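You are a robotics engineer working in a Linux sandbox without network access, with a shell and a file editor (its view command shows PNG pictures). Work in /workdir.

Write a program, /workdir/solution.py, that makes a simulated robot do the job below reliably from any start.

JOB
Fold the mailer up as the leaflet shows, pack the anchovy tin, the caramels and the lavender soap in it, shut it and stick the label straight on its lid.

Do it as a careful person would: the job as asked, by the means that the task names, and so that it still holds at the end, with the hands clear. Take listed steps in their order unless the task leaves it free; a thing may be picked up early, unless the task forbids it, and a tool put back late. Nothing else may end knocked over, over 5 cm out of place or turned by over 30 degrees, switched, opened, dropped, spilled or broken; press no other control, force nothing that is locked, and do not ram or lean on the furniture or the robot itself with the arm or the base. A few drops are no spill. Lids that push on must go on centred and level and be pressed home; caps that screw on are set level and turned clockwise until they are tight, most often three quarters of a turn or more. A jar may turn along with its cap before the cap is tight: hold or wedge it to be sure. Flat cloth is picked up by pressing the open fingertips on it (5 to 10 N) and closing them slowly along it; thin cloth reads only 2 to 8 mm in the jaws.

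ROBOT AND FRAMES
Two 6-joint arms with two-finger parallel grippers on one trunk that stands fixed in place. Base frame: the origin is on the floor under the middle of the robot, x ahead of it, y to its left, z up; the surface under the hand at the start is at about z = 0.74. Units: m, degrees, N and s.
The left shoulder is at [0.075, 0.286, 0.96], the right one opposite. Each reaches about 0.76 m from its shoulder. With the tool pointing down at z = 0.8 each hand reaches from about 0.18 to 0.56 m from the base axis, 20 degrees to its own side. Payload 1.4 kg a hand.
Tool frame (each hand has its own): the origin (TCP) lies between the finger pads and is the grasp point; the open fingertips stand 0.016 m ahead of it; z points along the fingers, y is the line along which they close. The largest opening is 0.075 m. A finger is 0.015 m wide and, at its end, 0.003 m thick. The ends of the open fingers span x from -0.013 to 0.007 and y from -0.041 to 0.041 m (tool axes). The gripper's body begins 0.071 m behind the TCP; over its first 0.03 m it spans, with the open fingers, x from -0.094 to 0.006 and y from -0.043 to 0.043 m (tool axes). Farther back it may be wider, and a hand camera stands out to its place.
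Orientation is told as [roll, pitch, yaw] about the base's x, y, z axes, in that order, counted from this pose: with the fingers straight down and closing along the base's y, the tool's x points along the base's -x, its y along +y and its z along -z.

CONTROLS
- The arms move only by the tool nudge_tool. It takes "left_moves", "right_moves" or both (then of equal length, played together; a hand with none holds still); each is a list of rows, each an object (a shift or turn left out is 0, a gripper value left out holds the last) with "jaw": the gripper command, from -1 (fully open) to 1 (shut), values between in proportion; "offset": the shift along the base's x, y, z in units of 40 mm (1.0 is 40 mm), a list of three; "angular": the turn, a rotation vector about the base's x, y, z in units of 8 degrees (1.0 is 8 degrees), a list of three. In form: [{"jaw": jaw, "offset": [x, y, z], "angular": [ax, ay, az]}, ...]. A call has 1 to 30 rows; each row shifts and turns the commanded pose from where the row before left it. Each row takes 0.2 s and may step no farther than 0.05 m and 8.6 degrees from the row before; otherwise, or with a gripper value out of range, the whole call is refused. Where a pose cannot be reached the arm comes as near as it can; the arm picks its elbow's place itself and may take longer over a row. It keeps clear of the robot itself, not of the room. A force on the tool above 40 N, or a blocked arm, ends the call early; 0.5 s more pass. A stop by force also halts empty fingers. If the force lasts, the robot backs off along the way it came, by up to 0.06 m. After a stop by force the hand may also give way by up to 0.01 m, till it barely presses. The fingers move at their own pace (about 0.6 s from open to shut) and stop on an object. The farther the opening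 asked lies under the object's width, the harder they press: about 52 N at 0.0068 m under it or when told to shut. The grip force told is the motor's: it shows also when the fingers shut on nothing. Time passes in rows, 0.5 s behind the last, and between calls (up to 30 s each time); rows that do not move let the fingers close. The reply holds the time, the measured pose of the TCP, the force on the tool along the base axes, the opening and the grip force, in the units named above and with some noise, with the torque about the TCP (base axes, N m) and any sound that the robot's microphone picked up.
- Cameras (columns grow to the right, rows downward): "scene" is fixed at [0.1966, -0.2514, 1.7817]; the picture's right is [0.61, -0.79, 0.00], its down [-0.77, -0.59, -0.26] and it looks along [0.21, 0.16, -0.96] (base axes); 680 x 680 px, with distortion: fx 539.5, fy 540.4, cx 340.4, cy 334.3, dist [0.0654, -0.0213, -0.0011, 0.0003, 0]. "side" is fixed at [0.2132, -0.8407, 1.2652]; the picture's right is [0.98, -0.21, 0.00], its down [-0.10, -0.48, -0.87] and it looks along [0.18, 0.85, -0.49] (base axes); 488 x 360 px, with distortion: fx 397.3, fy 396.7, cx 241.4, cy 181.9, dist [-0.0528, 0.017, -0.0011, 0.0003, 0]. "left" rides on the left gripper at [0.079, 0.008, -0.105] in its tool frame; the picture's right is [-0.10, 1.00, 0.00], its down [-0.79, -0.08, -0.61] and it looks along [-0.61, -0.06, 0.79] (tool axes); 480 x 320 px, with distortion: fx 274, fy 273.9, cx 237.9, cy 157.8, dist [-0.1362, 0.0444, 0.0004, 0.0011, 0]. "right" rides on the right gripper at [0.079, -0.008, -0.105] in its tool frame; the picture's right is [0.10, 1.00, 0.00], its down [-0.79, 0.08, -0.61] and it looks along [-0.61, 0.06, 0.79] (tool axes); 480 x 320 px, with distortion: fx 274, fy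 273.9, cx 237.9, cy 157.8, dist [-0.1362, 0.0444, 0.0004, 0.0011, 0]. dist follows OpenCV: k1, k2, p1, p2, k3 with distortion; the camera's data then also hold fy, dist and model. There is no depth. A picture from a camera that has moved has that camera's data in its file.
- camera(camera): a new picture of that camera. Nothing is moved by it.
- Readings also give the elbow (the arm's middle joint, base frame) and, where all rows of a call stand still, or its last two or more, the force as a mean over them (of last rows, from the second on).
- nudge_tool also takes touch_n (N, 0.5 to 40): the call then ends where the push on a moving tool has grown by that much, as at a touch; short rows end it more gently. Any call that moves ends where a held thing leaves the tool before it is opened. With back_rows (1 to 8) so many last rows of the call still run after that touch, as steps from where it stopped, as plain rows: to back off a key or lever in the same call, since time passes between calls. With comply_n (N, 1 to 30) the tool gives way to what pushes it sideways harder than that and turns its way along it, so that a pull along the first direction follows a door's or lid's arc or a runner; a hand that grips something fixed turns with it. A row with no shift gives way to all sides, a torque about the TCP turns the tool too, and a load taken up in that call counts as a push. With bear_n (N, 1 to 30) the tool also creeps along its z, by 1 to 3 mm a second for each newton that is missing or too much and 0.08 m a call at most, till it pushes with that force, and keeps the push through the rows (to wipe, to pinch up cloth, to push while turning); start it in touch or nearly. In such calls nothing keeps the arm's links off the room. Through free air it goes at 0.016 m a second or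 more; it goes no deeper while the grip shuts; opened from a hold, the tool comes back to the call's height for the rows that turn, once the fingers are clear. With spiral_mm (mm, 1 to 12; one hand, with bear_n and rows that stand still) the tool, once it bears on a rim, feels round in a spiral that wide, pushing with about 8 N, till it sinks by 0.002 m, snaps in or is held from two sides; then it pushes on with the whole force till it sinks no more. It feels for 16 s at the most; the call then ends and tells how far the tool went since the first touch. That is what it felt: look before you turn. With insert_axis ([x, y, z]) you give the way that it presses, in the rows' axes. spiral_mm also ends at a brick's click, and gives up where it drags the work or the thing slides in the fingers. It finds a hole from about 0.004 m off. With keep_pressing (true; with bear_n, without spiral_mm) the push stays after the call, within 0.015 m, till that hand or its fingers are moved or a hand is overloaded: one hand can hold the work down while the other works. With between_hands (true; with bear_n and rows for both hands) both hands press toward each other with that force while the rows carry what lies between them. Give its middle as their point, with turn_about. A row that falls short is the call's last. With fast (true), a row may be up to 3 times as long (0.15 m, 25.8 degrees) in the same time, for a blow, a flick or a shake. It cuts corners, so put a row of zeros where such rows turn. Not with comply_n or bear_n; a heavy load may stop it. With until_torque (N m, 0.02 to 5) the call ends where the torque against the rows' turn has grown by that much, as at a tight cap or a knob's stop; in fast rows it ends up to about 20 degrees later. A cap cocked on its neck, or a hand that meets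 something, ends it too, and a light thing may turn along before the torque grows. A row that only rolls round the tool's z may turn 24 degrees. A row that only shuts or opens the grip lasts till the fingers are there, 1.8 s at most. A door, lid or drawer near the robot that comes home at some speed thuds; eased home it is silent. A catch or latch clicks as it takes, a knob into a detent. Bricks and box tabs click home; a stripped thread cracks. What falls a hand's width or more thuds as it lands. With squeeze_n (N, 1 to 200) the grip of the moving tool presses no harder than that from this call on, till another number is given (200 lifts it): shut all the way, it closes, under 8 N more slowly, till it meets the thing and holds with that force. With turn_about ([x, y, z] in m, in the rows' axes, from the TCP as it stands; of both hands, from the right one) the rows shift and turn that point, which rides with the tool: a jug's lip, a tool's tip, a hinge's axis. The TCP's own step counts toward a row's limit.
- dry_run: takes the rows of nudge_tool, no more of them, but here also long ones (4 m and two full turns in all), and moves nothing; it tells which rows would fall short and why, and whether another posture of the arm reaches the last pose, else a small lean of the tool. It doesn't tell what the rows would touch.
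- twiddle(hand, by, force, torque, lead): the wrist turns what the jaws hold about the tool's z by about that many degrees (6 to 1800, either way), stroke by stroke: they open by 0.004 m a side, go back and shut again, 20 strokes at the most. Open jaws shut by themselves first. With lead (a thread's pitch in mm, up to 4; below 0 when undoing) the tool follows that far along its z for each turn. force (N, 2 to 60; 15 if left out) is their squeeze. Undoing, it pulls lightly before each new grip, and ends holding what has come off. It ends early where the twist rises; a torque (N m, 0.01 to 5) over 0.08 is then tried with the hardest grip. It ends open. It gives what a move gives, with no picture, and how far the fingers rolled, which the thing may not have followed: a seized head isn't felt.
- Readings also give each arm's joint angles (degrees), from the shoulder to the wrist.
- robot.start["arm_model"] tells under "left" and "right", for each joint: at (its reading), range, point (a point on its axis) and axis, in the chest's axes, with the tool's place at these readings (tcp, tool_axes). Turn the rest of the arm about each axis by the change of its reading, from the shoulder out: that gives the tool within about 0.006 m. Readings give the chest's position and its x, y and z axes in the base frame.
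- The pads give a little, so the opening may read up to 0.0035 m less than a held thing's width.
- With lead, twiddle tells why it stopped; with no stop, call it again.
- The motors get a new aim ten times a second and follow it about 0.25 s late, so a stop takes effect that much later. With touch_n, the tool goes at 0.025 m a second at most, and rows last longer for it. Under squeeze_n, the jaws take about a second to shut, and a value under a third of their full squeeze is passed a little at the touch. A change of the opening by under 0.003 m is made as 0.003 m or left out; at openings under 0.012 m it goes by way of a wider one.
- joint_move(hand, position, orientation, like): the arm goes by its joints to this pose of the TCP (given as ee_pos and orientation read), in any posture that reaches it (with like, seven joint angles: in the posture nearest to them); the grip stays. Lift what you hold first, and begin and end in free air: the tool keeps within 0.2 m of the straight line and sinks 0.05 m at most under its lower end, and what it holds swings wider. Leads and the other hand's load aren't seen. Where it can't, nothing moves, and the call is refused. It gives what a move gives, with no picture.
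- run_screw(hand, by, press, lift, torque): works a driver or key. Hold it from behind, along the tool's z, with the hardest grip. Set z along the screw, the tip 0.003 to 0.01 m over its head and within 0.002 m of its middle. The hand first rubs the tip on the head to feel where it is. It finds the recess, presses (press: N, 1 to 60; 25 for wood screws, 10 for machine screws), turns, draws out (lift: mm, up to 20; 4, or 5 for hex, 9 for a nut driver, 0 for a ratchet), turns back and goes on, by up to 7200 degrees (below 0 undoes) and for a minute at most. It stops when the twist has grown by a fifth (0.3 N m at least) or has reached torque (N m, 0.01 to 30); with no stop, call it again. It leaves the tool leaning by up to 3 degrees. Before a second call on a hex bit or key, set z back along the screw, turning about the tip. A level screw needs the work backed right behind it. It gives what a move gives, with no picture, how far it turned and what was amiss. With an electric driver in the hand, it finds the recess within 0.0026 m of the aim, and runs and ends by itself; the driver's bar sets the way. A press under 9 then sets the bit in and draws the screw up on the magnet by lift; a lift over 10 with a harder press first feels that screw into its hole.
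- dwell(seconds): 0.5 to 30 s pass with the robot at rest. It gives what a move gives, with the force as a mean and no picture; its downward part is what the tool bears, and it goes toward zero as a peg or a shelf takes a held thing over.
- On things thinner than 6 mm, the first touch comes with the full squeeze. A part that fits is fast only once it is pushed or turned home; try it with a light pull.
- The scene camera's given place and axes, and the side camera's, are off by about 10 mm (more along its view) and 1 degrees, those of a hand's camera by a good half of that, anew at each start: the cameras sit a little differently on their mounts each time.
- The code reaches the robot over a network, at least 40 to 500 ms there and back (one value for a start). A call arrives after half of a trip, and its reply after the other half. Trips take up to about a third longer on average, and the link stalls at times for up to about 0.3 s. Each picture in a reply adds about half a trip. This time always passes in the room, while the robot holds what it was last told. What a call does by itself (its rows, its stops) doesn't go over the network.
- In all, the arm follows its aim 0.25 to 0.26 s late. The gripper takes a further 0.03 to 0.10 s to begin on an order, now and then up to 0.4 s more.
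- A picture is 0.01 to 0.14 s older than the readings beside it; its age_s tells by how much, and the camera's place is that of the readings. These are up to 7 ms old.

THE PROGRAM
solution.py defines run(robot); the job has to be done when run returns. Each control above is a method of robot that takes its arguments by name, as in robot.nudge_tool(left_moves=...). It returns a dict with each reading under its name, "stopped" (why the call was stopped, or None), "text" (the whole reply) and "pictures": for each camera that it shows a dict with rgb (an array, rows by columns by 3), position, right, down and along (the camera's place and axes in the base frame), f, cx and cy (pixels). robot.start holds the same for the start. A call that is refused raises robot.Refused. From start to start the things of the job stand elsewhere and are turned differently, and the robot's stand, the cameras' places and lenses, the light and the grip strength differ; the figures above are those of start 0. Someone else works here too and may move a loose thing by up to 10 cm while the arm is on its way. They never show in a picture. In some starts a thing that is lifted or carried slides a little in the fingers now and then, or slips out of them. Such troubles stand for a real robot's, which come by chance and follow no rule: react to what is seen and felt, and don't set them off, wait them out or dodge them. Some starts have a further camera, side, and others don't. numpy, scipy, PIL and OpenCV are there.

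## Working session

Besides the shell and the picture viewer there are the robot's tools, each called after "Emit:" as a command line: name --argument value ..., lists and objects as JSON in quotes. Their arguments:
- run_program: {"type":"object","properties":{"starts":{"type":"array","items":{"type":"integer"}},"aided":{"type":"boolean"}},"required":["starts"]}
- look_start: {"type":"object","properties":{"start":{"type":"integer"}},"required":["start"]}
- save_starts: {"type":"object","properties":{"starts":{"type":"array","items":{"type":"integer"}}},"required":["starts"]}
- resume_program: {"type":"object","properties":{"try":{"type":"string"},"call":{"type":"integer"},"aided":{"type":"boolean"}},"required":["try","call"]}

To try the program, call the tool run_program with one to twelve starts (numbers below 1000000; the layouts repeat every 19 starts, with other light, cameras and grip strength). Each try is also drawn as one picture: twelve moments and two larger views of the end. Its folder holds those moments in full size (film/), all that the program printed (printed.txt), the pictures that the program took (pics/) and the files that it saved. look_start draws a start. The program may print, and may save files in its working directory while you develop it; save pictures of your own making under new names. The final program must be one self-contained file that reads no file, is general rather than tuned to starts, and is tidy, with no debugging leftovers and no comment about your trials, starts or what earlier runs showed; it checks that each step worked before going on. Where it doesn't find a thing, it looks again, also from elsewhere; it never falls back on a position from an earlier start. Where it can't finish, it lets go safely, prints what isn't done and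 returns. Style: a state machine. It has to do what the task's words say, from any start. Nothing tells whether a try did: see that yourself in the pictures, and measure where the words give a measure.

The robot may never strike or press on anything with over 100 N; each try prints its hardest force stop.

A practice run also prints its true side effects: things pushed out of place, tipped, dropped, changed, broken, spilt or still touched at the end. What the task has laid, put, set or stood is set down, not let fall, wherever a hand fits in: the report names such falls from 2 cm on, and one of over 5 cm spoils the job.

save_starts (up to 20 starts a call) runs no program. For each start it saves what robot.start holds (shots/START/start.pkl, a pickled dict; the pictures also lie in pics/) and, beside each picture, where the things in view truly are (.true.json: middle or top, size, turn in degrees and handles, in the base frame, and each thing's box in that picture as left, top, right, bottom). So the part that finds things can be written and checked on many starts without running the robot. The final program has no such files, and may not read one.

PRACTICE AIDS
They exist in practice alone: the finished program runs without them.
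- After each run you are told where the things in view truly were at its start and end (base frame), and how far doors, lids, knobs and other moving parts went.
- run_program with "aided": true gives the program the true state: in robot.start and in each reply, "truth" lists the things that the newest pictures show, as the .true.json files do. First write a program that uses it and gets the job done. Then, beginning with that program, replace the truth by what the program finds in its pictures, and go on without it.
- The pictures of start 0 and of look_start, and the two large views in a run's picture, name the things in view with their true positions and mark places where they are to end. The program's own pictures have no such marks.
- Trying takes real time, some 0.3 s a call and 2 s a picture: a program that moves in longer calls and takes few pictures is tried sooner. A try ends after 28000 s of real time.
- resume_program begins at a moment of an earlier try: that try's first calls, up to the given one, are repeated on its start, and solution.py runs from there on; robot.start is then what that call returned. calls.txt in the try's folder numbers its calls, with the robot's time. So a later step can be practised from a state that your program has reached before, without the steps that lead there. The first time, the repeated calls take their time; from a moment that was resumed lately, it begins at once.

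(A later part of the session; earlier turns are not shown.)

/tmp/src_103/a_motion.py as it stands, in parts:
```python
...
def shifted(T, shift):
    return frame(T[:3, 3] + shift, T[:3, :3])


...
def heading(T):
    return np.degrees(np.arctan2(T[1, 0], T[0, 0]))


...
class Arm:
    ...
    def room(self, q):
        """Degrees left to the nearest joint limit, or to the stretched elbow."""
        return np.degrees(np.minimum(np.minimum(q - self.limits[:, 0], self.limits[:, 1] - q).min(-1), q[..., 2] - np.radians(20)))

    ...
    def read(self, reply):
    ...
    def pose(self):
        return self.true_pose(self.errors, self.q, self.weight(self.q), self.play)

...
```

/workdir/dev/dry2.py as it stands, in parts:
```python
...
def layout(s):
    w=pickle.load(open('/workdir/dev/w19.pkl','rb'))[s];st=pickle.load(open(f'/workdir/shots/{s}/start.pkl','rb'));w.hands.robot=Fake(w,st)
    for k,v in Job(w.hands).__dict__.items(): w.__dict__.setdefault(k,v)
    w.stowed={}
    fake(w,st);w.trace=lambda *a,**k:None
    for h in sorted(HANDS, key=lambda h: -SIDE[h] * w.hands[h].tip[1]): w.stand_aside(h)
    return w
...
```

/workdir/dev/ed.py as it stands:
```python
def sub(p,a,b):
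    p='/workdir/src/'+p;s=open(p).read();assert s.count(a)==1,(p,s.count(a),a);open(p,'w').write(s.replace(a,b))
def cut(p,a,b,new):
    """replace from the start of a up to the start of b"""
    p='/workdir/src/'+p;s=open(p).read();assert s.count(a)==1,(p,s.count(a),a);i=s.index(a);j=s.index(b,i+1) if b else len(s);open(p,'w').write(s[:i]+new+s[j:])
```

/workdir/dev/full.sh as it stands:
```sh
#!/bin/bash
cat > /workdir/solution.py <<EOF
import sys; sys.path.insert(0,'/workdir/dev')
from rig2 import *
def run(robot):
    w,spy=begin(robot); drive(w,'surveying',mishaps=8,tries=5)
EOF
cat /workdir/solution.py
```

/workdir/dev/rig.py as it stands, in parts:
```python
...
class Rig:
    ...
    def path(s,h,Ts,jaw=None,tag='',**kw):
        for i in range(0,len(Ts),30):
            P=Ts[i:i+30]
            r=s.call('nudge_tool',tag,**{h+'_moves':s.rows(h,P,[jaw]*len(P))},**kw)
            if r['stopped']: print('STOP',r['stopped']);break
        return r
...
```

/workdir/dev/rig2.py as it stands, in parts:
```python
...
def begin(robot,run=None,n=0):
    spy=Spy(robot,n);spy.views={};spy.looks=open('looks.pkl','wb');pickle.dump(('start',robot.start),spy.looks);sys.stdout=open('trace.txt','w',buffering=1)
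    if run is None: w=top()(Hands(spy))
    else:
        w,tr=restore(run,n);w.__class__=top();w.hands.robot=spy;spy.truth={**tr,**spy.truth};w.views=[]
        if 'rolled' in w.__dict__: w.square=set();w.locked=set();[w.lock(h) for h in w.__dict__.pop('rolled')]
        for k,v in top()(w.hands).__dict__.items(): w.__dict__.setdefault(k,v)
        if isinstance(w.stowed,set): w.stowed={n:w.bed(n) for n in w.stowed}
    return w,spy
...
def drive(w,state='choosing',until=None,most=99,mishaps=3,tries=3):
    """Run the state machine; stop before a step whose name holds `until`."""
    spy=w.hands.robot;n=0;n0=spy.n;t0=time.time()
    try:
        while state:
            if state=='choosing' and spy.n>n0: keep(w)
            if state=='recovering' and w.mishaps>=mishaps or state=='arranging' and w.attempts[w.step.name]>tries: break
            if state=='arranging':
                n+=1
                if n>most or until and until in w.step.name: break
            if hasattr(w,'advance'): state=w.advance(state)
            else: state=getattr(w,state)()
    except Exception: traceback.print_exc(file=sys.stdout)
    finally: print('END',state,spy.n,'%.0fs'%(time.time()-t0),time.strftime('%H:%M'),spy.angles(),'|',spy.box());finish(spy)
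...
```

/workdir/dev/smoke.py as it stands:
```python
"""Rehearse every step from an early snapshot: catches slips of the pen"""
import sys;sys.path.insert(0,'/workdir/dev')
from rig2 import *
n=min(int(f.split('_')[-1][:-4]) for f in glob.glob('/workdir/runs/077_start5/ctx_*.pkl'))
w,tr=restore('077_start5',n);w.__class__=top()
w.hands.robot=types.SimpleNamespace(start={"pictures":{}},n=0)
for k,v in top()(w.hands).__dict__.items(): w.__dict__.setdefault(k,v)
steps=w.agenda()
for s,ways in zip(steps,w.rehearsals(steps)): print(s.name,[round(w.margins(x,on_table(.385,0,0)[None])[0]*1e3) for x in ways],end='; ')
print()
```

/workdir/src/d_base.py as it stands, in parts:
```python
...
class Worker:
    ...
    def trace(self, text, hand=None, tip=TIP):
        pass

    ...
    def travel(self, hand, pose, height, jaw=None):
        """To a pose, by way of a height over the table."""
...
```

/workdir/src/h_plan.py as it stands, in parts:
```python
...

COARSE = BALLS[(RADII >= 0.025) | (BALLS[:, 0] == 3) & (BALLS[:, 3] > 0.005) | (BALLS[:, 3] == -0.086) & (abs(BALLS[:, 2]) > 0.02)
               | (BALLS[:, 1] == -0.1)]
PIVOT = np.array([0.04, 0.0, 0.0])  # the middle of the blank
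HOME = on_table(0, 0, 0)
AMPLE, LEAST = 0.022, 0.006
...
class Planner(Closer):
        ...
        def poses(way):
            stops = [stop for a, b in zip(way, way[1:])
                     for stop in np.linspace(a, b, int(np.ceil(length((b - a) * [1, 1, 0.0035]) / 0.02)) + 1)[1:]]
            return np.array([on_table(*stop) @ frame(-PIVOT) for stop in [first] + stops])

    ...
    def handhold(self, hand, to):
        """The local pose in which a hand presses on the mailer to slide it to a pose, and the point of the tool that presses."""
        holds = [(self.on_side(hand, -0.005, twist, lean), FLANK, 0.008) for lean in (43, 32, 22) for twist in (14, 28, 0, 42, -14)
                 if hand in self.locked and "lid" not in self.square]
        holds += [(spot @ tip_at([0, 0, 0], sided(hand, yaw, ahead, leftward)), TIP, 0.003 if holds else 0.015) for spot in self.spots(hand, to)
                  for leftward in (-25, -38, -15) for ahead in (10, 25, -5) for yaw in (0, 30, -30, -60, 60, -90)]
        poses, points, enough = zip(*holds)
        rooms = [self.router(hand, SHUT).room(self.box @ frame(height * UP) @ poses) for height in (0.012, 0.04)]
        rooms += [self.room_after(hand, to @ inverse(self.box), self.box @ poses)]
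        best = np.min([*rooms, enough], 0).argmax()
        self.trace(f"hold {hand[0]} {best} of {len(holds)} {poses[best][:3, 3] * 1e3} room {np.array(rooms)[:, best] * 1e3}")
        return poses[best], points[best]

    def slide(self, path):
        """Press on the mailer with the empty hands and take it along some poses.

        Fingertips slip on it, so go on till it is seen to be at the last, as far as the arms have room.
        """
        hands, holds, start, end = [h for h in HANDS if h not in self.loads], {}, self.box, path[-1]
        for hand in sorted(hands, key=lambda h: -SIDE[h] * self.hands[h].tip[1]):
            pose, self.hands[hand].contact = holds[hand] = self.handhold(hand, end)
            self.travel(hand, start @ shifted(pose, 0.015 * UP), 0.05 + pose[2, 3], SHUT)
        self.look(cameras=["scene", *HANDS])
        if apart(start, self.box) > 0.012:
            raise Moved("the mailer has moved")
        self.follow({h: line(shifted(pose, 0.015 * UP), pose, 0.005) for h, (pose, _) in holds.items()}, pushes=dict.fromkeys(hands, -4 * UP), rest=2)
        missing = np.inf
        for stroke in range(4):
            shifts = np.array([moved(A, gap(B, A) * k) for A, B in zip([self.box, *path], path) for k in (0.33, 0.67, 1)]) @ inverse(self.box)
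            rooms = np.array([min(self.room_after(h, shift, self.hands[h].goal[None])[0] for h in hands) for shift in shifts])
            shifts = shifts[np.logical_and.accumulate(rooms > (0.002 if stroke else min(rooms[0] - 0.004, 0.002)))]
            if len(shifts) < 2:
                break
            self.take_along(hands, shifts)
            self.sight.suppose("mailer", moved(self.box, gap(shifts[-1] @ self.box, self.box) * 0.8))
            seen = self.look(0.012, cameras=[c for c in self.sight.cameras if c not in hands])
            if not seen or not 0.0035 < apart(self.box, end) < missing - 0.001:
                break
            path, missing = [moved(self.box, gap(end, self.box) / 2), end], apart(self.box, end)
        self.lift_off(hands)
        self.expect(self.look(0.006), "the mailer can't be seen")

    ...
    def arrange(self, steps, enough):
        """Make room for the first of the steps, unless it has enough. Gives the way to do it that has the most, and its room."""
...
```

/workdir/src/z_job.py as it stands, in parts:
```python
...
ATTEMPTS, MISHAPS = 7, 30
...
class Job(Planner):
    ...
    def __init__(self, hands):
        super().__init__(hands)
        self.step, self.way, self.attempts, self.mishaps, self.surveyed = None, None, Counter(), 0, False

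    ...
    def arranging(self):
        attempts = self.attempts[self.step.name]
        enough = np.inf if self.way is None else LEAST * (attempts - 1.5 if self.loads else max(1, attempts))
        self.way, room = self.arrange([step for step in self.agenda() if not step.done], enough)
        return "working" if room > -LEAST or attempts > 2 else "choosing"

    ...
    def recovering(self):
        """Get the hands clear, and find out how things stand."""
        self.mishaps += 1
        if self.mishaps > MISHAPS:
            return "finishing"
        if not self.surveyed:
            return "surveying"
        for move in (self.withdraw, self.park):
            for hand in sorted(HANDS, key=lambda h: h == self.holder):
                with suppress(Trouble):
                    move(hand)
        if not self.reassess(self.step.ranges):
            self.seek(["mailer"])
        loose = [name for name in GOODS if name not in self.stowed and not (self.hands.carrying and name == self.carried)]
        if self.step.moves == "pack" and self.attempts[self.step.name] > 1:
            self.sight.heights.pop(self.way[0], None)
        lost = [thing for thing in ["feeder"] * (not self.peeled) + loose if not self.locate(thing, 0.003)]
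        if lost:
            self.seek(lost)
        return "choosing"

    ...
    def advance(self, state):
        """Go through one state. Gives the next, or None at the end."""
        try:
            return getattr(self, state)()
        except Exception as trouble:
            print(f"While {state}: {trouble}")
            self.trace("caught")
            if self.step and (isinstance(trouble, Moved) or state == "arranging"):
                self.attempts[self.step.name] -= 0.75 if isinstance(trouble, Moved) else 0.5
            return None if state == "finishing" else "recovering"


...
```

```bash
cd /workdir; grep -n -B9 -A3 "!! the anchovy tin has moved" runs/103_start23/trace.txt | cut -c1-200 | head -70; cd dev; PYTHONPATH=. python - <<'EOF'
from ed import *
cut('h_plan.py',"COARSE = ","PIVOT =","""COARSE = BALLS[(RADII >= 0.025) | (BALLS[:, 0] == 3) & (BALLS[:, 3] > 0.005)
               | (BALLS[:, 3] == -0.06) & ((BALLS[:, 1] > -0.01) | (BALLS[:, 1] < -0.04)) | (BALLS[:, 3] < -0.08) & (abs(BALLS[:, 2]) > 0.02)]
""")
EOF
python smoke.py; cp -r /workdir/src /tmp/src_new; cat dry2.py
```

```text
791-  [1070] rooms [22.]
792-  [1070] == pack the anchovy tin ('anchovy tin',)
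793-  [1074] locate anchovy tin 42 0.79
794-  [1074] SEE anchovy tin  194 464 y122.4 err -5 6 -26.6 0.1s
795-  [1074] drag 1 of 6 room 22
796-  [1075] room l 12
797-  [1078] locate anchovy tin 20 0.40
798-  [1078] search anchovy tin 0.48
799-  [1078] SEE anchovy tin UNSEEN 194 464 y122.4 err -5 6 -26.6 0.3s
800:  !! the anchovy tin has moved ['pack', 'pick', 'fetch', 'drag', 'near_good']
801-While working: the anchovy tin has moved
802-  [1083] room l 69
803-  [1088] locate mailer 463 0.97
--
816-  [1088] rooms [22.]
817-  [1088] == pack the anchovy tin ('anchovy tin',)
818-  [1092] locate anchovy tin 42 0.76
819-  [1092] SEE anchovy tin  193 462 y125.4 err -6 4 -23.6 0.0s
820-  [1092] drag 1 of 6 room 22
821-  [1093] room l 10
822-  [1096] locate anchovy tin 18 0.39
823-  [1096] search anchovy tin 0.45
824-  [1096] SEE anchovy tin UNSEEN 193 462 y125.4 err -6 4 -23.6 0.2s
825:  !! the anchovy tin has moved ['pack', 'pick', 'fetch', 'drag', 'near_good']
826-While working: the anchovy tin has moved
827-  [1101] room l 69
828-  [1106] locate mailer 463 0.97
--
841-  [1106] rooms [22.]
842-  [1106] == pack the anchovy tin ('anchovy tin',)
843-  [1110] locate anchovy tin 42 0.81
844-  [1110] SEE anchovy tin  192 461 y128.4 err -7 3 -20.6 0.1s
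845-  [1110] drag 1 of 6 room 22
846-  [1111] room l 10
847-  [1114] locate anchovy tin 19 0.42
848-  [1114] search anchovy tin 0.45
849-  [1114] SEE anchovy tin UNSEEN 192 461 y128.4 err -7 3 -20.6 0.2s
850:  !! the anchovy tin has moved ['pack', 'pick', 'fetch', 'drag', 'near_good']
851-While working: the anchovy tin has moved
852-  [1119] room l 69
853-  [1124] locate mailer 461 0.97
crease the front and back walls [8, 8]; raise the back wall [51, 33]; stand the back wall up [56, 32]; stand the front wall up [29, 24]; fold the right front ear in [34]; fold the left front ear in [31]; fold the right back ear in [33]; fold the left back ear in [39]; raise the right side [34]; roll the right side in [17, 17]; raise the left side [62]; roll the left side in [42, 42]; pack the anchovy tin [60]; pack the caramels [60]; pack the lavender soap [62]; draw the goods off the walls [62]; fold the right wing in [44]; fold the left wing in [54]; crease the tuck flap [28]; shut the lid [15]; stick the label on [23]; 
"""Dry run: a perfect fake robot, no pictures; finds logic and routing errors."""
from rig2 import *
class Fake:
    class Refused(Exception): pass
    def __init__(s,w,start): s.w=w;s.start=start;s.n=0;s.t=0
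    def __getattr__(s,name):
        def f(**kw):
            s.n+=1;return {'stopped':None,'text':''}
        return f
def fake(w,start):
    hs=w.hands;hs.robot=Fake(w,start)
    def send(commands,jaws=None,free=False,**o):
        hs.robot.n+=1
        for h,c in commands.items():
            a=hs[h];a.q=a.goal_q.copy();a.play*=0;a.command=c[-1]
            j=(jaws or {}).get(h)
            if j is not None: a.opening=(1-np.atleast_1d(j)[-1])*0.0375
        hs.heard='click'
    hs.send=send;w.look=lambda *a,**k:True;w.check=lambda *a,**k:True;w.take_views=lambda *a,**k:None;w.locate=lambda *a,**k:True;w.holding=lambda n:True;w.find_label=lambda:LABEL_PLACE if w.dry_laid else None;w.dry_laid=False;lay=w.lay_label;w.lay_label=lambda l:(lay(l),setattr(w,'dry_laid',True));w.check_lid=lambda:0;w.fit=lambda *a:(0,0,[])
def why(r,T):
    q=r.arm.posture(T[None]);b=balls_at(r.arm,q,r.opening)[0];o={'joint':(r.arm.room(q-r.arm.errors[:6])[0]-2.5)*0.003,'robot':(off_robot(r.arm,b)-RADII).min()-0.008,'other':between(b,RADII,r.other,RADII)-0.008}
    for i,s in enumerate(r.slabs): o[f'slab{i}']=(s.distance(b)-RADII).min()
    print('why',{k:round(v*1e3) for k,v in o.items() if v<0.03},np.degrees(q))
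_route=Router.route
def route(self,goal,margin=0.02):
    try: return _route(self,goal,margin)
    except Trouble: why(self,self.arm.goal);why(self,goal);raise
Router.route=route
def layout(s):
    w=pickle.load(open('/workdir/dev/w19.pkl','rb'))[s];st=pickle.load(open(f'/workdir/shots/{s}/start.pkl','rb'));w.hands.robot=Fake(w,st)
    for k,v in Job(w.hands).__dict__.items(): w.__dict__.setdefault(k,v)
    w.stowed={}
    fake(w,st);w.trace=lambda *a,**k:None
    for h in sorted(HANDS, key=lambda h: -SIDE[h] * w.hands[h].tip[1]): w.stand_aside(h)
    return w
if __name__=='__main__':
  for s in map(int,sys.argv[1:]):
    w=layout(s);t0=time.time();state='choosing';print(f'L{s}',w.box[:2,3]*1e3,round(heading(w.box)),end=': ')
    def tr(t,*a,**k):
        k=t.split()[0]
        if k=='rooms': w.rm=max(float(x) for x in t[7:-1].split())
        if k=='==' and 'label' in t: print(w.way,end='')
        if k=='==': print(w.step.moves.split('_')[-1][0]+('%.0f'%w.rm if w.rm<15 else ''),end=' ')
        if k=='to': print('<%s>'%t[3:],end=' ')
        if k=='clearing': print('clr-'+t[9],end=' ')
        if k=='hold':
            r=min(map(float,t.split('room [')[1][:-1].split()))
            print(t.split()[1]+t.split()[2]+('(%d)'%r if r<6 else ''),end=' ')
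        if k=='drag': print('drag%s(%s)'%(t.split()[1],t.split()[-1]),end=' ')
    w.trace=tr
    try:
        while state!='finishing': state=getattr(w,state)()
    except Trouble as e: print('TROUBLE',e,[f.name for f in traceback.extract_tb(e.__traceback__)][2:-3],end=' ')
    print('%d calls %.0fs'%(w.hands.robot.n,time.time()-t0),flush=True)
```

```bash
cd /workdir/dev; PYTHONPATH=. python - <<'EOF'
from ed import *
sub('z_job.py',"= None, None, Counter(), 0, False","= None, None, Counter(), [], False")
sub('z_job.py',"""        self.mishaps += 1
        if self.mishaps > MISHAPS:""","""        self.mishaps.append(self.step and self.step.name)
        if len(self.mishaps) > MISHAPS:""")
sub('z_job.py',"""== "pack" and self.attempts[self.step.name] > 1:""","""== "pack" and self.mishaps.count(self.step.name) > 1:""")
s=open('rig2.py').read()
s=s.replace("w.mishaps>=mishaps","len(w.mishaps)>=mishaps").replace("        if isinstance(w.stowed,set)","        if isinstance(w.mishaps,int): w.mishaps=[]\n        if isinstance(w.stowed,set)")
open('rig2.py','w').write(s)
EOF
timeout 570 bash all19.sh
```

```text
(no output)
```

```bash
cd /workdir; pgrep -af dry2; cat /tmp/a.txt /tmp/b.txt | cut -c1-600; grep -n "mishaps" src/z_job.py dev/rig2.py
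```

```text
L0 [417.2 -56.7] 1: <[395.  70.] 0 in 8> clr-a drag1(22) clr-c drag1(22) r0 l0 l0 r0 w b b f e e e e s s s s p p p h w w t10 <[375.   0.] 0 in 5> l0(3) r0(3) l (35, -30)l 720 calls 41s
L1 [276.9 174.4] -14: <[370. 140.] 44 in 18> clr-a r3 l0 l0 r36 l0 r8 w7 b8 <[380. 190.] 8 in 10> l13 r42 l1 r0 b f e <[380. 190.] -12 in 5> l1 r9 e <[335. -30.] -8 in 13> clr-l drag1(22) l1 r1 l1 r1 e e <[ 310. -100.] 12 in 9> r4 l1 r4 l5 s <[345.  70.] 8 in 12> r45(4) l5 l4 r45 s <[360.  30.] -8 in 5> l1 r0(5) s s13 p p p h w w t8 l <[410.  50.] -4 in 5> l36 r36 (50, -15)l10 872 calls 130s
L2 [342.1 135.5] 36: <[385.  40.] 4 in 10> clr-a drag1(22) r0 l0 l0 r0 w b b f e e <[350. -20.] -16 in 7> clr-l drag1(22) l1 r1 e <[380.  20.] -4 in 5> r1 l1 e s s s s p p p h w w t l (50, -15)l 736 calls 77s
L3 [393.  -42.7] 148: <[390.  40.] 44 in 21> clr-a drag1(22) clr-c drag1(22) r0 l0 r0 l0 l0 r0 l0 r0 w <[390.  20.] 0 in 10> l13 r3 l0 r0 b b f e e e e s s s s p p p drag1(22) h w w t l8 (50, -15)l 762 calls 68s
L4 [266.7  39.7] -9: <[355. 200.] 40 in 22> clr-c drag1(22) r2 l1 l1 r48 l0 r2 l0 r0 clr-a drag1(22) w10 b <[390. 120.] 0 in 11> l13 r5 l1 r0 b f e e e e11 s14 <[380. 150.] 16 in 5> l1 r45 s <[380.  60.] 0 in 7> l1 r0(5) s s p p p drag1(22) h w w t <[380.   0.] 0 in 5> l0(3) r5(2) l (50, -30)l 809 calls 99s
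L5 [388.5 -56.9] -12: <[380.   0.] 0 in 5> clr-a drag1(22) r0 l0 w14 b b f e e e e s s s s p p drag1(22) p h w w t l (50, -30)l 691 calls 45s
L6 [476.1 120.2] 6: <[455.  70.] 12 in 4> r0 l0 w b <[390. -10.] 0 in 7> l0 r0 b f e e e e s s s s p p drag1(22) p h w w t l (50, -15)l 695 calls 63s
L10 [382.6 159. ] 3: <[395. 130.] 12 in 4> r2 l0 w b <[380.   0.] 0 in 9> clr-l drag1(22) l0 r0 l0 r0 b f e e e e s s s s p p p h w w t l (50, -15)l13 708 calls 57s
L11 [367.9 108.4] 52: <[380. 100.] 36 in 5> clr-c drag1(22) r0 l0 w b <[400. -40.] -8 in 13> l13 r0 l0 r0 b f e e e <[390. -10.] 0 in 4> r1 l1 e s s s s p p p h w w t l (50, 0)l 725 calls 69s
L12 [380.   52.3] -15: w b b f7 <[385.   0.] -4 in 4> l1 r1 e e e e s s s s p p p h w w t l (50, 0)l 670 calls 55s
L13 [409.5  95.7] 126: <[380. 110.] 36 in 19> l0 r0 l0 r0 l0 r0 l0 r0 w b <[390. -20.] -4 in 17> clr-l drag1(22) l13 r0 l0 r0 l0 r0 b f e e e e s s s s p p p h w w t l (50, -15)l4 753 calls 64s
L14 [398.1  75.4] -17: w <[385. 140.] 0 in 6> clr-a drag1(22) l0 r0 b b f e e e e6 s s s s12 p p drag1(22) p h w <[390.   0.] -4 in 9> l2 r1(4) l2 r0(5) w t l (50, -15)l 717 calls 65s
L15 [460.5  16.9] -96: <[400.  30.] 0 in 19> clr-c drag1(22) r0 l0 r0 l0 l0 r0 w b b f e e e e14 s s s s p p p h w w t <[390.   0.] -4 in 3> l0(3) r0(3) l (50, -15)l 721 calls 41s
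L16 [413.7 114.9] 67: <[395.   0.] 4 in 15> r0 l0 l0 r0 l0 r0 w b b f e e <[375.   0.] -16 in 5> l1 r1 e <[395. -10.] 0 in 4> clr-l drag1(22) l1 r1 e s s s s p drag1(22) p p h w w t l (50, -15)l 743 calls 69s
L17 [383.7 -45.1] 37: w b <[390. -10.] 0 in 8> r0 l1 r0 l0 b f e e e e s s s s p p p h w w t l (50, -15)l 681 calls 60s
L18 [396.7 132.3] -10: <[390. 100.] 4 in 4> r8 l0 w b b f e <[375. 160.] 0 in 4> l1 r1 e e e s s s <[380.  60.] 0 in 6> l45 r0(-4)   !! the right hand can't reach [0.4 0.1 0.8] ['slide', 'travel', 'go', 'follow', 'plan']
TROUBLE the right hand can't reach [0.4 0.1 0.8] ['arrange', 'slide', 'travel'] 450 calls 60s
src/z_job.py:18:        self.step, self.way, self.attempts, self.mishaps, self.surveyed = None, None, Counter(), [], False
src/z_job.py:116:        self.mishaps.append(self.step and self.step.name)
src/z_job.py:117:        if len(self.mishaps) > MISHAPS:
src/z_job.py:128:        if self.step.moves == "pack" and self.mishaps.count(self.step.name) > 1:
dev/rig2.py:59:        if isinstance(w.mishaps,int): w.mishaps=[]
dev/rig2.py:64:def drive(w,state='choosing',until=None,most=99,mishaps=3,tries=3):
dev/rig2.py:70:            if state=='recovering' and len(w.mishaps)>=mishaps or state=='arranging' and w.attempts[w.step.name]>tries: break
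```

```bash
cd /workdir/dev; export OMP_NUM_THREADS=1 OPENBLAS_NUM_THREADS=1; (python dry2.py 7 8 9 > /tmp/a2.txt 2>&1 &) ; cat > /tmp/d18.py <<'EOF'
import sys;sys.path.insert(0,'/workdir/dev')
from dry2 import *
w=layout(18);state='choosing'
def tr(t,*a,**k):
    if t.split()[0] in('rooms','==','to','hold','station','room'): print(t)
w.trace=tr
try:
    while state!='finishing':
        if state=='arranging' and w.step.name.startswith('roll the left'):
            rb=w.hands.robot;st=w.step;w.step=None;d={k:w.__dict__.pop(k) for k in list(w.__dict__) if callable(w.__dict__[k])};sd=w.hands.__dict__.pop('send');w.hands.robot=None
            pickle.dump(w,open('/tmp/w18.pkl','wb'));w.hands.robot=rb;w.step=st;w.__dict__.update(d);w.hands.send=sd
        state=getattr(w,state)()
except Trouble as e: print('TROUBLE',e)
print(w.sight.pose('feeder')[:2,3],heading(w.sight.pose('feeder')))
EOF
python /tmp/d18.py 2>&1 | tail -40
```

```text
== fold the right back ear in ('right', 'back', 142)
room l 37
room r 30
room l 77
room r 115
rooms [18.1]
== fold the left back ear in ('left', 'back', 142)
room r 40
room l 12
room l 77
room r 115
rooms [22.]
== raise the right side ('right',)
room l -15
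room r 15
room l 77
room r 88
rooms [18.8 18.8]
== roll the right side in ('right', 8)
room l 12
room l 40
room r 19
room l 77
room r 115
rooms [22.]
== raise the left side ('left',)
room r 17
room l 18
room l 77
room r 115
rooms [-24.7   4. ]
station for 8 steps
to [380.  60.] 0 in 6
hold l 45 of 54 [-11.3  38.2  17.2] room [10.3 25.9 33.8]
room l 13
hold r 0 of 69 [ -7.2 -83.3  80.8] room [-4.5 -4.5 22.2]
room r -4
  !! the right hand can't reach [0.4 0.1 0.8] ['slide', 'travel', 'go', 'follow', 'plan']
TROUBLE the right hand can't reach [0.4 0.1 0.8]
[ 0.4 -0.3] 14.819991737218578
```

```bash
cd /workdir/dev; export OMP_NUM_THREADS=1 OPENBLAS_NUM_THREADS=1; PYTHONPATH=. python - <<'EOF'
from ed import *
sub('h_plan.py','''to slide it to a pose, and the point of the tool that presses."""''','''to slide it to a pose, the point of the tool that presses, and its room."""''')
sub('h_plan.py',"        return poses[best], points[best]","        return poses[best], points[best], np.min(rooms, 0)[best]")
sub('h_plan.py','''        """Press on the mailer with the empty hands and take it along some poses.''','''        """Press on the mailer with the empty hands, or with the one that has room, and take it along some poses.''')
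sub('h_plan.py',"""            pose, self.hands[hand].contact = holds[hand] = self.handhold(hand, end)
            self.travel(hand, start @ shifted(pose, 0.015 * UP), 0.05 + pose[2, 3], SHUT)
""","""            pose, point, room = self.handhold(hand, end)
            if room < 0 and len(hands) == 2:
                hands.remove(hand)
                continue
            holds[hand], self.hands[hand].contact = pose, point
            self.travel(hand, start @ shifted(pose, 0.015 * UP), 0.05 + pose[2, 3], SHUT)
""")
sub('h_plan.py',"for h, (pose, _) in holds.items()}","for h, pose in holds.items()}")
sub('z_job.py',"""        self.mishaps.append(self.step and self.step.name)
""","")
sub('z_job.py',"""self.mishaps.count(self.step.name) > 1:""","""self.mishaps.count(("working", self.step.name)) > 1:""")
sub('z_job.py',"""            self.trace("caught")
""","""            self.trace("caught")
            self.mishaps.append((state, self.step and self.step.name))
""")
sub('z_job.py',"""        self.way, room = self.arrange(""","""        if self.mishaps[-2:] == [("arranging", self.step.name)] * 2:
            enough = -2 * LEAST
        self.way, room = self.arrange(""")
s=open('rig2.py').read()
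s=s.replace("len(w.mishaps)>=mishaps","len(w.mishaps)>mishaps")
open('rig2.py','w').write(s)
EOF
python dry2.py 18; cat /tmp/a2.txt
```

```text
L18 [396.7 132.3] -10: <[390. 100.] 4 in 4> r8 l0 w b b f e <[375. 160.] 0 in 4> l1 r1 e e e s s s <[380.  60.] 0 in 6> l45 r0(-4) s p p p drag1(22) h w w t <[380.   0.] 0 in 5> l0(3) r5(2) l (35, -30)l 722 calls 64s
L7 [387.6  73.1] -3: <[380. 130.] 4 in 5> clr-a drag1(22) clr-c drag1(22) r9 l0 w b b f e <[380. 190.] 0 in 5> l1 r6 e e9 <[360. 200.] 8 in 3> l1 r1 e s s <[390. 100.] 4 in 7> l1 r0(5) s s12 p p p drag6(9) h w w <[380.   0.] 0 in 7> l2(5) r10(0) t l (40, -30)l 764 calls 86s
```

```bash
sleep 100; cat /tmp/a2.txt; cd /workdir/dev; python smoke.py; bash full.sh; rm -rf /tmp/src_104; cp -r /workdir/src /tmp/src_104
```

```text
L7 [387.6  73.1] -3: <[380. 130.] 4 in 5> clr-a drag1(22) clr-c drag1(22) r9 l0 w b b f e <[380. 190.] 0 in 5> l1 r6 e e9 <[360. 200.] 8 in 3> l1 r1 e s s <[390. 100.] 4 in 7> l1 r0(5) s s12 p p p drag6(9) h w w <[380.   0.] 0 in 7> l2(5) r10(0) t l (40, -30)l 764 calls 86s
L8 [407.5  66.6] -28: <[400.  10.] 0 in 8> l0 r0 l0 r0 w b b f e e <[370. -10.] -20 in 6> l1 r1 e <[385.  20.] -4 in 5> r1 l1 e14 s s s s p p p h w w t l (50, -15)l 711 calls 62s
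L9 [387.6  44.5] -26: w b b <[390.  40.] -8 in 5> clr-a drag1(22) l1 r1 f e e e <[390. -10.] 0 in 4> l1 r1 e s s s s p p drag1(22) p h w w t l (50, -15)l 706 calls 66s
crease the front and back walls [8, 8]; raise the back wall [51, 33]; stand the back wall up [56, 32]; stand the front wall up [29, 24]; fold the right front ear in [34]; fold the left front ear in [31]; fold the right back ear in [33]; fold the left back ear in [39]; raise the right side [34]; roll the right side in [17, 17]; raise the left side [62]; roll the left side in [42, 42]; pack the anchovy tin [60]; pack the caramels [60]; pack the lavender soap [62]; draw the goods off the walls [62]; fold the right wing in [44]; fold the left wing in [54]; crease the tuck flap [28]; shut the lid [15]; stick the label on [23]; 
import sys; sys.path.insert(0,'/workdir/dev')
from rig2 import *
def run(robot):
    w,spy=begin(robot); drive(w,'surveying',mishaps=8,tries=5)
```

Emit:
run_program --starts '[190,191,193,194,195,196,197,200,203,204,207,208]' --aided true

```text
start 190: the program ran to its end; ended at 1021 s after 652 calls; force stops 0; side effects: none; picture: runs/104_start190/film.png
truly, at the start (base frame, m): mailer middle [0.416, -0.055, 0.741], turned -89.0 degrees; anchovy tin middle [0.647, 0.217, 0.749], turned 6.0 degrees; mailer inside top [0.42, -0.055, 0.743], turned -89.0 degrees; caramels middle [0.363, 0.35, 0.749], turned -70.0 degrees; lavender soap middle [0.34, -0.371, 0.749], turned -23.0 degrees; label middle [0.469, -0.357, 0.815], turned -68.0 degrees; mailer right front ear middle [0.329, -0.178, 0.741], turned to -0.0 degrees (shut 90.0, open 0.0); mailer left front ear middle [0.324, 0.064, 0.741], turned to -0.0 degrees (shut 90.0, open 0.0); mailer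 right wall top middle [0.419, -0.22, 0.741], turned to 0.0 degrees (shut 90.0, open 0.0); mailer right outer wall middle [0.418, -0.185, 0.741], turned to -0.0 degrees (shut 90.0, open 0.0); mailer left inner wall middle [0.412, 0.144, 0.741], turned to 0.0 degrees (shut 90.0, open 0.0); mailer right inner wall middle [0.42, -0.254, 0.741], turned to 0.0 degrees (shut 90.0, open 0.0); mailer left wall top middle [0.413, 0.11, 0.741], turned to 0.0 degrees (shut 90.0, open 0.0); mailer left outer wall middle [0.413, 0.075, 0.741], turned to -0.0 degrees (shut 90.0, open 0.0); mailer front wall middle [0.326, -0.057, 0.741], turned to 0.0 degrees (shut 90.0, open 0.0); label feeder middle [0.503, -0.344, 0.777], turned -68.0 degrees
truly, at the end (base frame, m): mailer middle [0.424, 0.06, 0.741], turned -78.0 degrees; anchovy tin middle [0.599, 0.469, 0.749], turned 3.0 degrees; mailer inside top [0.428, 0.06, 0.743], turned -78.0 degrees; caramels middle [0.301, 0.504, 0.749], turned -71.0 degrees; lavender soap middle [0.34, -0.371, 0.749], turned -23.0 degrees; label middle [0.469, -0.357, 0.815], turned -68.0 degrees; mailer left inner wall middle [0.383, 0.254, 0.742], turned to 0.0 degrees (shut 90.0, open 0.0); mailer right front ear middle [0.37, -0.076, 0.762], turned to 0.0 degrees (shut 90.0, open 0.0); mailer left lid wing middle [0.471, 0.182, 0.862], turned to 1.1 degrees (shut 90.0, open 0.0); mailer left wall top middle [0.39, 0.221, 0.742], turned to 0.3 degrees (shut 90.0, open 0.0); mailer left front ear middle [0.32, 0.161, 0.762], turned to 0.0 degrees (shut 90.0, open 0.0); mailer left outer wall middle [0.397, 0.187, 0.742], turned to 0.1 degrees (shut 90.0, open 0.0); mailer right inner wall middle [0.465, -0.135, 0.742], turned to 0.1 degrees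 (shut 90.0, open 0.0); mailer left back ear middle [0.468, 0.192, 0.771], turned to -18.0 degrees (shut 90.0, open 0.0); mailer right wall top middle [0.458, -0.102, 0.742], turned to 0.6 degrees (shut 90.0, open 0.0); mailer right outer wall middle [0.451, -0.068, 0.742], turned to 0.0 degrees (shut 90.0, open 0.0)
truly, parts that move: mailer right front ear turns from 90 (shut) to 0 (open) degrees: -0 at the start, -0 to -0 on the way, 0 at the end; mailer left front ear turns from 90 (shut) to 0 (open) degrees: -0 at the start, -0 to -0 on the way, 0 at the end; mailer right wall top turns from 90 (shut) to 0 (open) degrees: 0 at the start, -0.1 to 0.6 on the way, 0.6 at the end; mailer right outer wall turns from 90 (shut) to 0 (open) degrees: -0 at the start, -0 to 2.4 on the way, 0 at the end; mailer left inner wall turns from 90 (shut) to 0 (open) degrees: 0 at the start, 0 to 0.1 on the way, 0 at the end; mailer right inner wall turns from 90 (shut) to 0 (open) degrees: 0 at the start, 0 to 0.1 on the way, 0.1 at the end; mailer left wall top turns from 90 (shut) to 0 (open) degrees: 0 at the start, -0.1 to 0.3 on the way, 0.3 at the end; mailer left outer wall turns from 90 (shut) to 0 (open) degrees: -0 at the start, -0 to 2.3 on the way, 0.1 at the end

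start 191: the program ran to its end; ended at 2664 s after 1813 calls; force stops 0; side effects: none; picture: runs/104_start191/film.png
truly, at the start (base frame, m): mailer middle [0.272, 0.178, 0.741], turned -104.0 degrees; anchovy tin middle [0.459, 0.404, 0.749], turned -3.0 degrees; mailer inside top [0.275, 0.177, 0.743], turned -104.0 degrees; caramels middle [0.498, 0.548, 0.749], turned -111.0 degrees; lavender soap middle [0.343, -0.112, 0.749], turned -152.0 degrees; label middle [0.464, -0.121, 0.815], turned -120.0 degrees; mailer right wall top middle [0.232, 0.018, 0.741], turned to 0.0 degrees (shut 90.0, open 0.0); mailer right outer wall middle [0.24, 0.052, 0.741], turned to -0.0 degrees (shut 90.0, open 0.0); mailer right inner wall middle [0.223, -0.015, 0.741], turned to 0.0 degrees (shut 90.0, open 0.0); mailer right back ear middle [0.329, 0.039, 0.741], turned to 0.0 degrees (shut 90.0, open 0.0); mailer left inner wall middle [0.32, 0.371, 0.741], turned to 0.0 degrees (shut 90.0, open 0.0); mailer left wall top middle [0.311, 0.338, 0.741], turned to 0.0 degrees (shut 90.0, open 0.0); mailer left outer wall middle [0.303, 0.304, 0.741], turned to -0.0 degrees (shut 90.0, open 0.0); mailer right front ear middle [0.156, 0.082, 0.741], turned to -0.0 degrees (shut 90.0, open 0.0); mailer left front ear middle [0.214, 0.317, 0.741], turned to -0.0 degrees (shut 90.0, open 0.0); mailer right lid wing middle [0.42, 0.028, 0.741], turned to 0.0 degrees (shut 90.0, open 0.0)
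truly, at the end (base frame, m): mailer middle [0.381, 0.23, 0.741], turned -95.0 degrees; anchovy tin middle [0.363, 0.574, 0.749], turned -2.0 degrees; mailer inside top [0.385, 0.23, 0.743], turned -95.0 degrees; caramels middle [0.498, 0.548, 0.749], turned -111.0 degrees; lavender soap middle [0.359, -0.501, 0.749], turned -153.0 degrees; label middle [0.464, -0.121, 0.815], turned -120.0 degrees; mailer right wall top middle [0.369, 0.095, 0.795], turned to 50.7 degrees (shut 90.0, open 0.0); mailer right inner wall middle [0.372, 0.125, 0.808], turned to 58.5 degrees (shut 90.0, open 0.0); mailer right lid wing middle [0.445, 0.114, 0.862], turned to 1.1 degrees (shut 90.0, open 0.0); mailer right front ear middle [0.326, 0.136, 0.779], turned to 80.8 degrees (shut 90.0, open 0.0); mailer right outer wall middle [0.371, 0.113, 0.767], turned to 52.3 degrees (shut 90.0, open 0.0); mailer left inner wall middle [0.399, 0.429, 0.742], turned to 0.0 degrees (shut 90.0, open 0.0); mailer right back ear middle [0.409, 0.129, 0.775], turned to 81.7 degrees (shut 90.0, open 0.0); mailer left front ear middle [0.344, 0.332, 0.779], turned to 83.7 degrees (shut 90.0, open 0.0); mailer left wall top middle [0.396, 0.394, 0.742], turned to 0.8 degrees (shut 90.0, open 0.0); mailer left lid wing middle [0.466, 0.333, 0.862], turned to -1.4 degrees (shut 90.0, open 0.0)
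truly, parts that move: mailer right wall top turns from 90 (shut) to 0 (open) degrees: 0 at the start, -1.8 to 93.5 on the way, 50.7 at the end; mailer right outer wall turns from 90 (shut) to 0 (open) degrees: -0 at the start, -0 to 92.4 on the way, 52.3 at the end; mailer right inner wall turns from 90 (shut) to 0 (open) degrees: 0 at the start, 0 to 106.5 on the way, 58.5 at the end; mailer right back ear turns from 90 (shut) to 0 (open) degrees: 0 at the start, -30 to 138.3 on the way, 81.7 at the end; mailer left inner wall turns from 90 (shut) to 0 (open) degrees: 0 at the start, 0 to 0.1 on the way, 0 at the end; mailer left wall top turns from 90 (shut) to 0 (open) degrees: 0 at the start, 0 to 0.8 on the way, 0.8 at the end; mailer left outer wall turns from 90 (shut) to 0 (open) degrees: -0 at the start, -0.1 to 3.8 on the way, 0 at the end; mailer right front ear turns from 90 (shut) to 0 (open) degrees: -0 at the start, -13.8 to 138.3 on the way, 80.8 at the end

start 193: the program ran to its end; ended at 1366 s after 753 calls; force stops 0; side effects: none; picture: runs/104_start193/film.png
truly, at the start (base frame, m): mailer middle [0.393, -0.038, 0.741], turned 59.0 degrees; anchovy tin middle [0.454, 0.213, 0.749], turned 57.0 degrees; mailer inside top [0.389, -0.035, 0.743], turned 59.0 degrees; caramels middle [0.236, 0.249, 0.749], turned 161.0 degrees; lavender soap middle [0.434, -0.362, 0.749], turned -96.0 degrees; label middle [0.518, -0.377, 0.815], turned -102.0 degrees; mailer left inner wall middle [0.29, -0.208, 0.741], turned to 0.0 degrees (shut 90.0, open 0.0); mailer left wall top middle [0.308, -0.179, 0.741], turned to 0.0 degrees (shut 90.0, open 0.0); mailer lid middle [0.239, 0.055, 0.741], turned to -0.0 degrees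 (shut 90.0, open 0.0); mailer right lid wing middle [0.295, 0.15, 0.741], turned to 0.0 degrees (shut 90.0, open 0.0); mailer left outer wall middle [0.326, -0.149, 0.741], turned to -0.0 degrees (shut 90.0, open 0.0); mailer left front ear middle [0.407, -0.187, 0.741], turned to -0.0 degrees (shut 90.0, open 0.0); mailer back wall middle [0.315, 0.009, 0.741], turned to -0.0 degrees (shut 90.0, open 0.0); mailer tuck flap middle [0.166, 0.099, 0.741], turned to -0.0 degrees (shut 90.0, open 0.0); mailer right back ear middle [0.379, 0.112, 0.741], turned to 0.0 degrees (shut 90.0, open 0.0); mailer left back ear middle [0.254, -0.096, 0.741], turned to 0.0 degrees (shut 90.0, open 0.0)
truly, at the end (base frame, m): mailer middle [0.455, 0.019, 0.741], turned -92.0 degrees; anchovy tin middle [0.554, 0.497, 0.749], turned 57.0 degrees; mailer inside top [0.459, 0.019, 0.743], turned -92.0 degrees; caramels middle [0.376, 0.522, 0.749], turned 161.0 degrees; lavender soap middle [0.434, -0.362, 0.749], turned -96.0 degrees; label middle [0.518, -0.377, 0.815], turned -102.0 degrees; mailer left front ear middle [0.378, 0.143, 0.762], turned to 0.0 degrees (shut 90.0, open 0.0); mailer right inner wall middle [0.449, -0.18, 0.743], turned to -0.0 degrees (shut 90.0, open 0.0); mailer left inner wall middle [0.462, 0.218, 0.742], turned to -0.0 degrees (shut 90.0, open 0.0); mailer right front ear middle [0.37, -0.1, 0.762], turned to -0.0 degrees (shut 90.0, open 0.0); mailer left wall top middle [0.461, 0.184, 0.742], turned to 0.6 degrees (shut 90.0, open 0.0); mailer left lid wing middle [0.52, 0.127, 0.863], turned to 4.0 degrees (shut 90.0, open 0.0); mailer right wall top middle [0.45, -0.146, 0.742], turned to 0.4 degrees (shut 90.0, open 0.0); mailer right lid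 wing middle [0.514, -0.093, 0.863], turned to -0.2 degrees (shut 90.0, open 0.0); mailer left outer wall middle [0.459, 0.149, 0.742], turned to 0.0 degrees (shut 90.0, open 0.0); mailer right outer wall middle [0.451, -0.111, 0.742], turned to 0.7 degrees (shut 90.0, open 0.0)
truly, parts that move: mailer left inner wall turns from 90 (shut) to 0 (open) degrees: 0 at the start, 0 to 0 on the way, -0 at the end; mailer left wall top turns from 90 (shut) to 0 (open) degrees: 0 at the start, 0 to 0.7 on the way, 0.6 at the end; mailer lid turns from 90 (shut) to 0 (open) degrees: -0 at the start, -0.3 to 5.6 on the way, 1.1 at the end; mailer right lid wing turns from 90 (shut) to 0 (open) degrees: 0 at the start, -0.2 to 0.1 on the way, -0.2 at the end; mailer left outer wall turns from 90 (shut) to 0 (open) degrees: -0 at the start, -0 to 2.4 on the way, 0 at the end; mailer left front ear turns from 90 (shut) to 0 (open) degrees: -0 at the start, -0 to -0 on the way, 0 at the end; mailer back wall turns from 90 (shut) to 0 (open) degrees: -0 at the start, -0 to 101.2 on the way, 87.8 at the end; mailer tuck flap turns from 90 (shut) to 0 (open) degrees: -0 at the start, -0 to -0 on the way, 0 at the end

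start 194: the program ran to its end; ended at 2032 s after 1417 calls; force stops 0; side effects: none; picture: runs/104_start194/film.png
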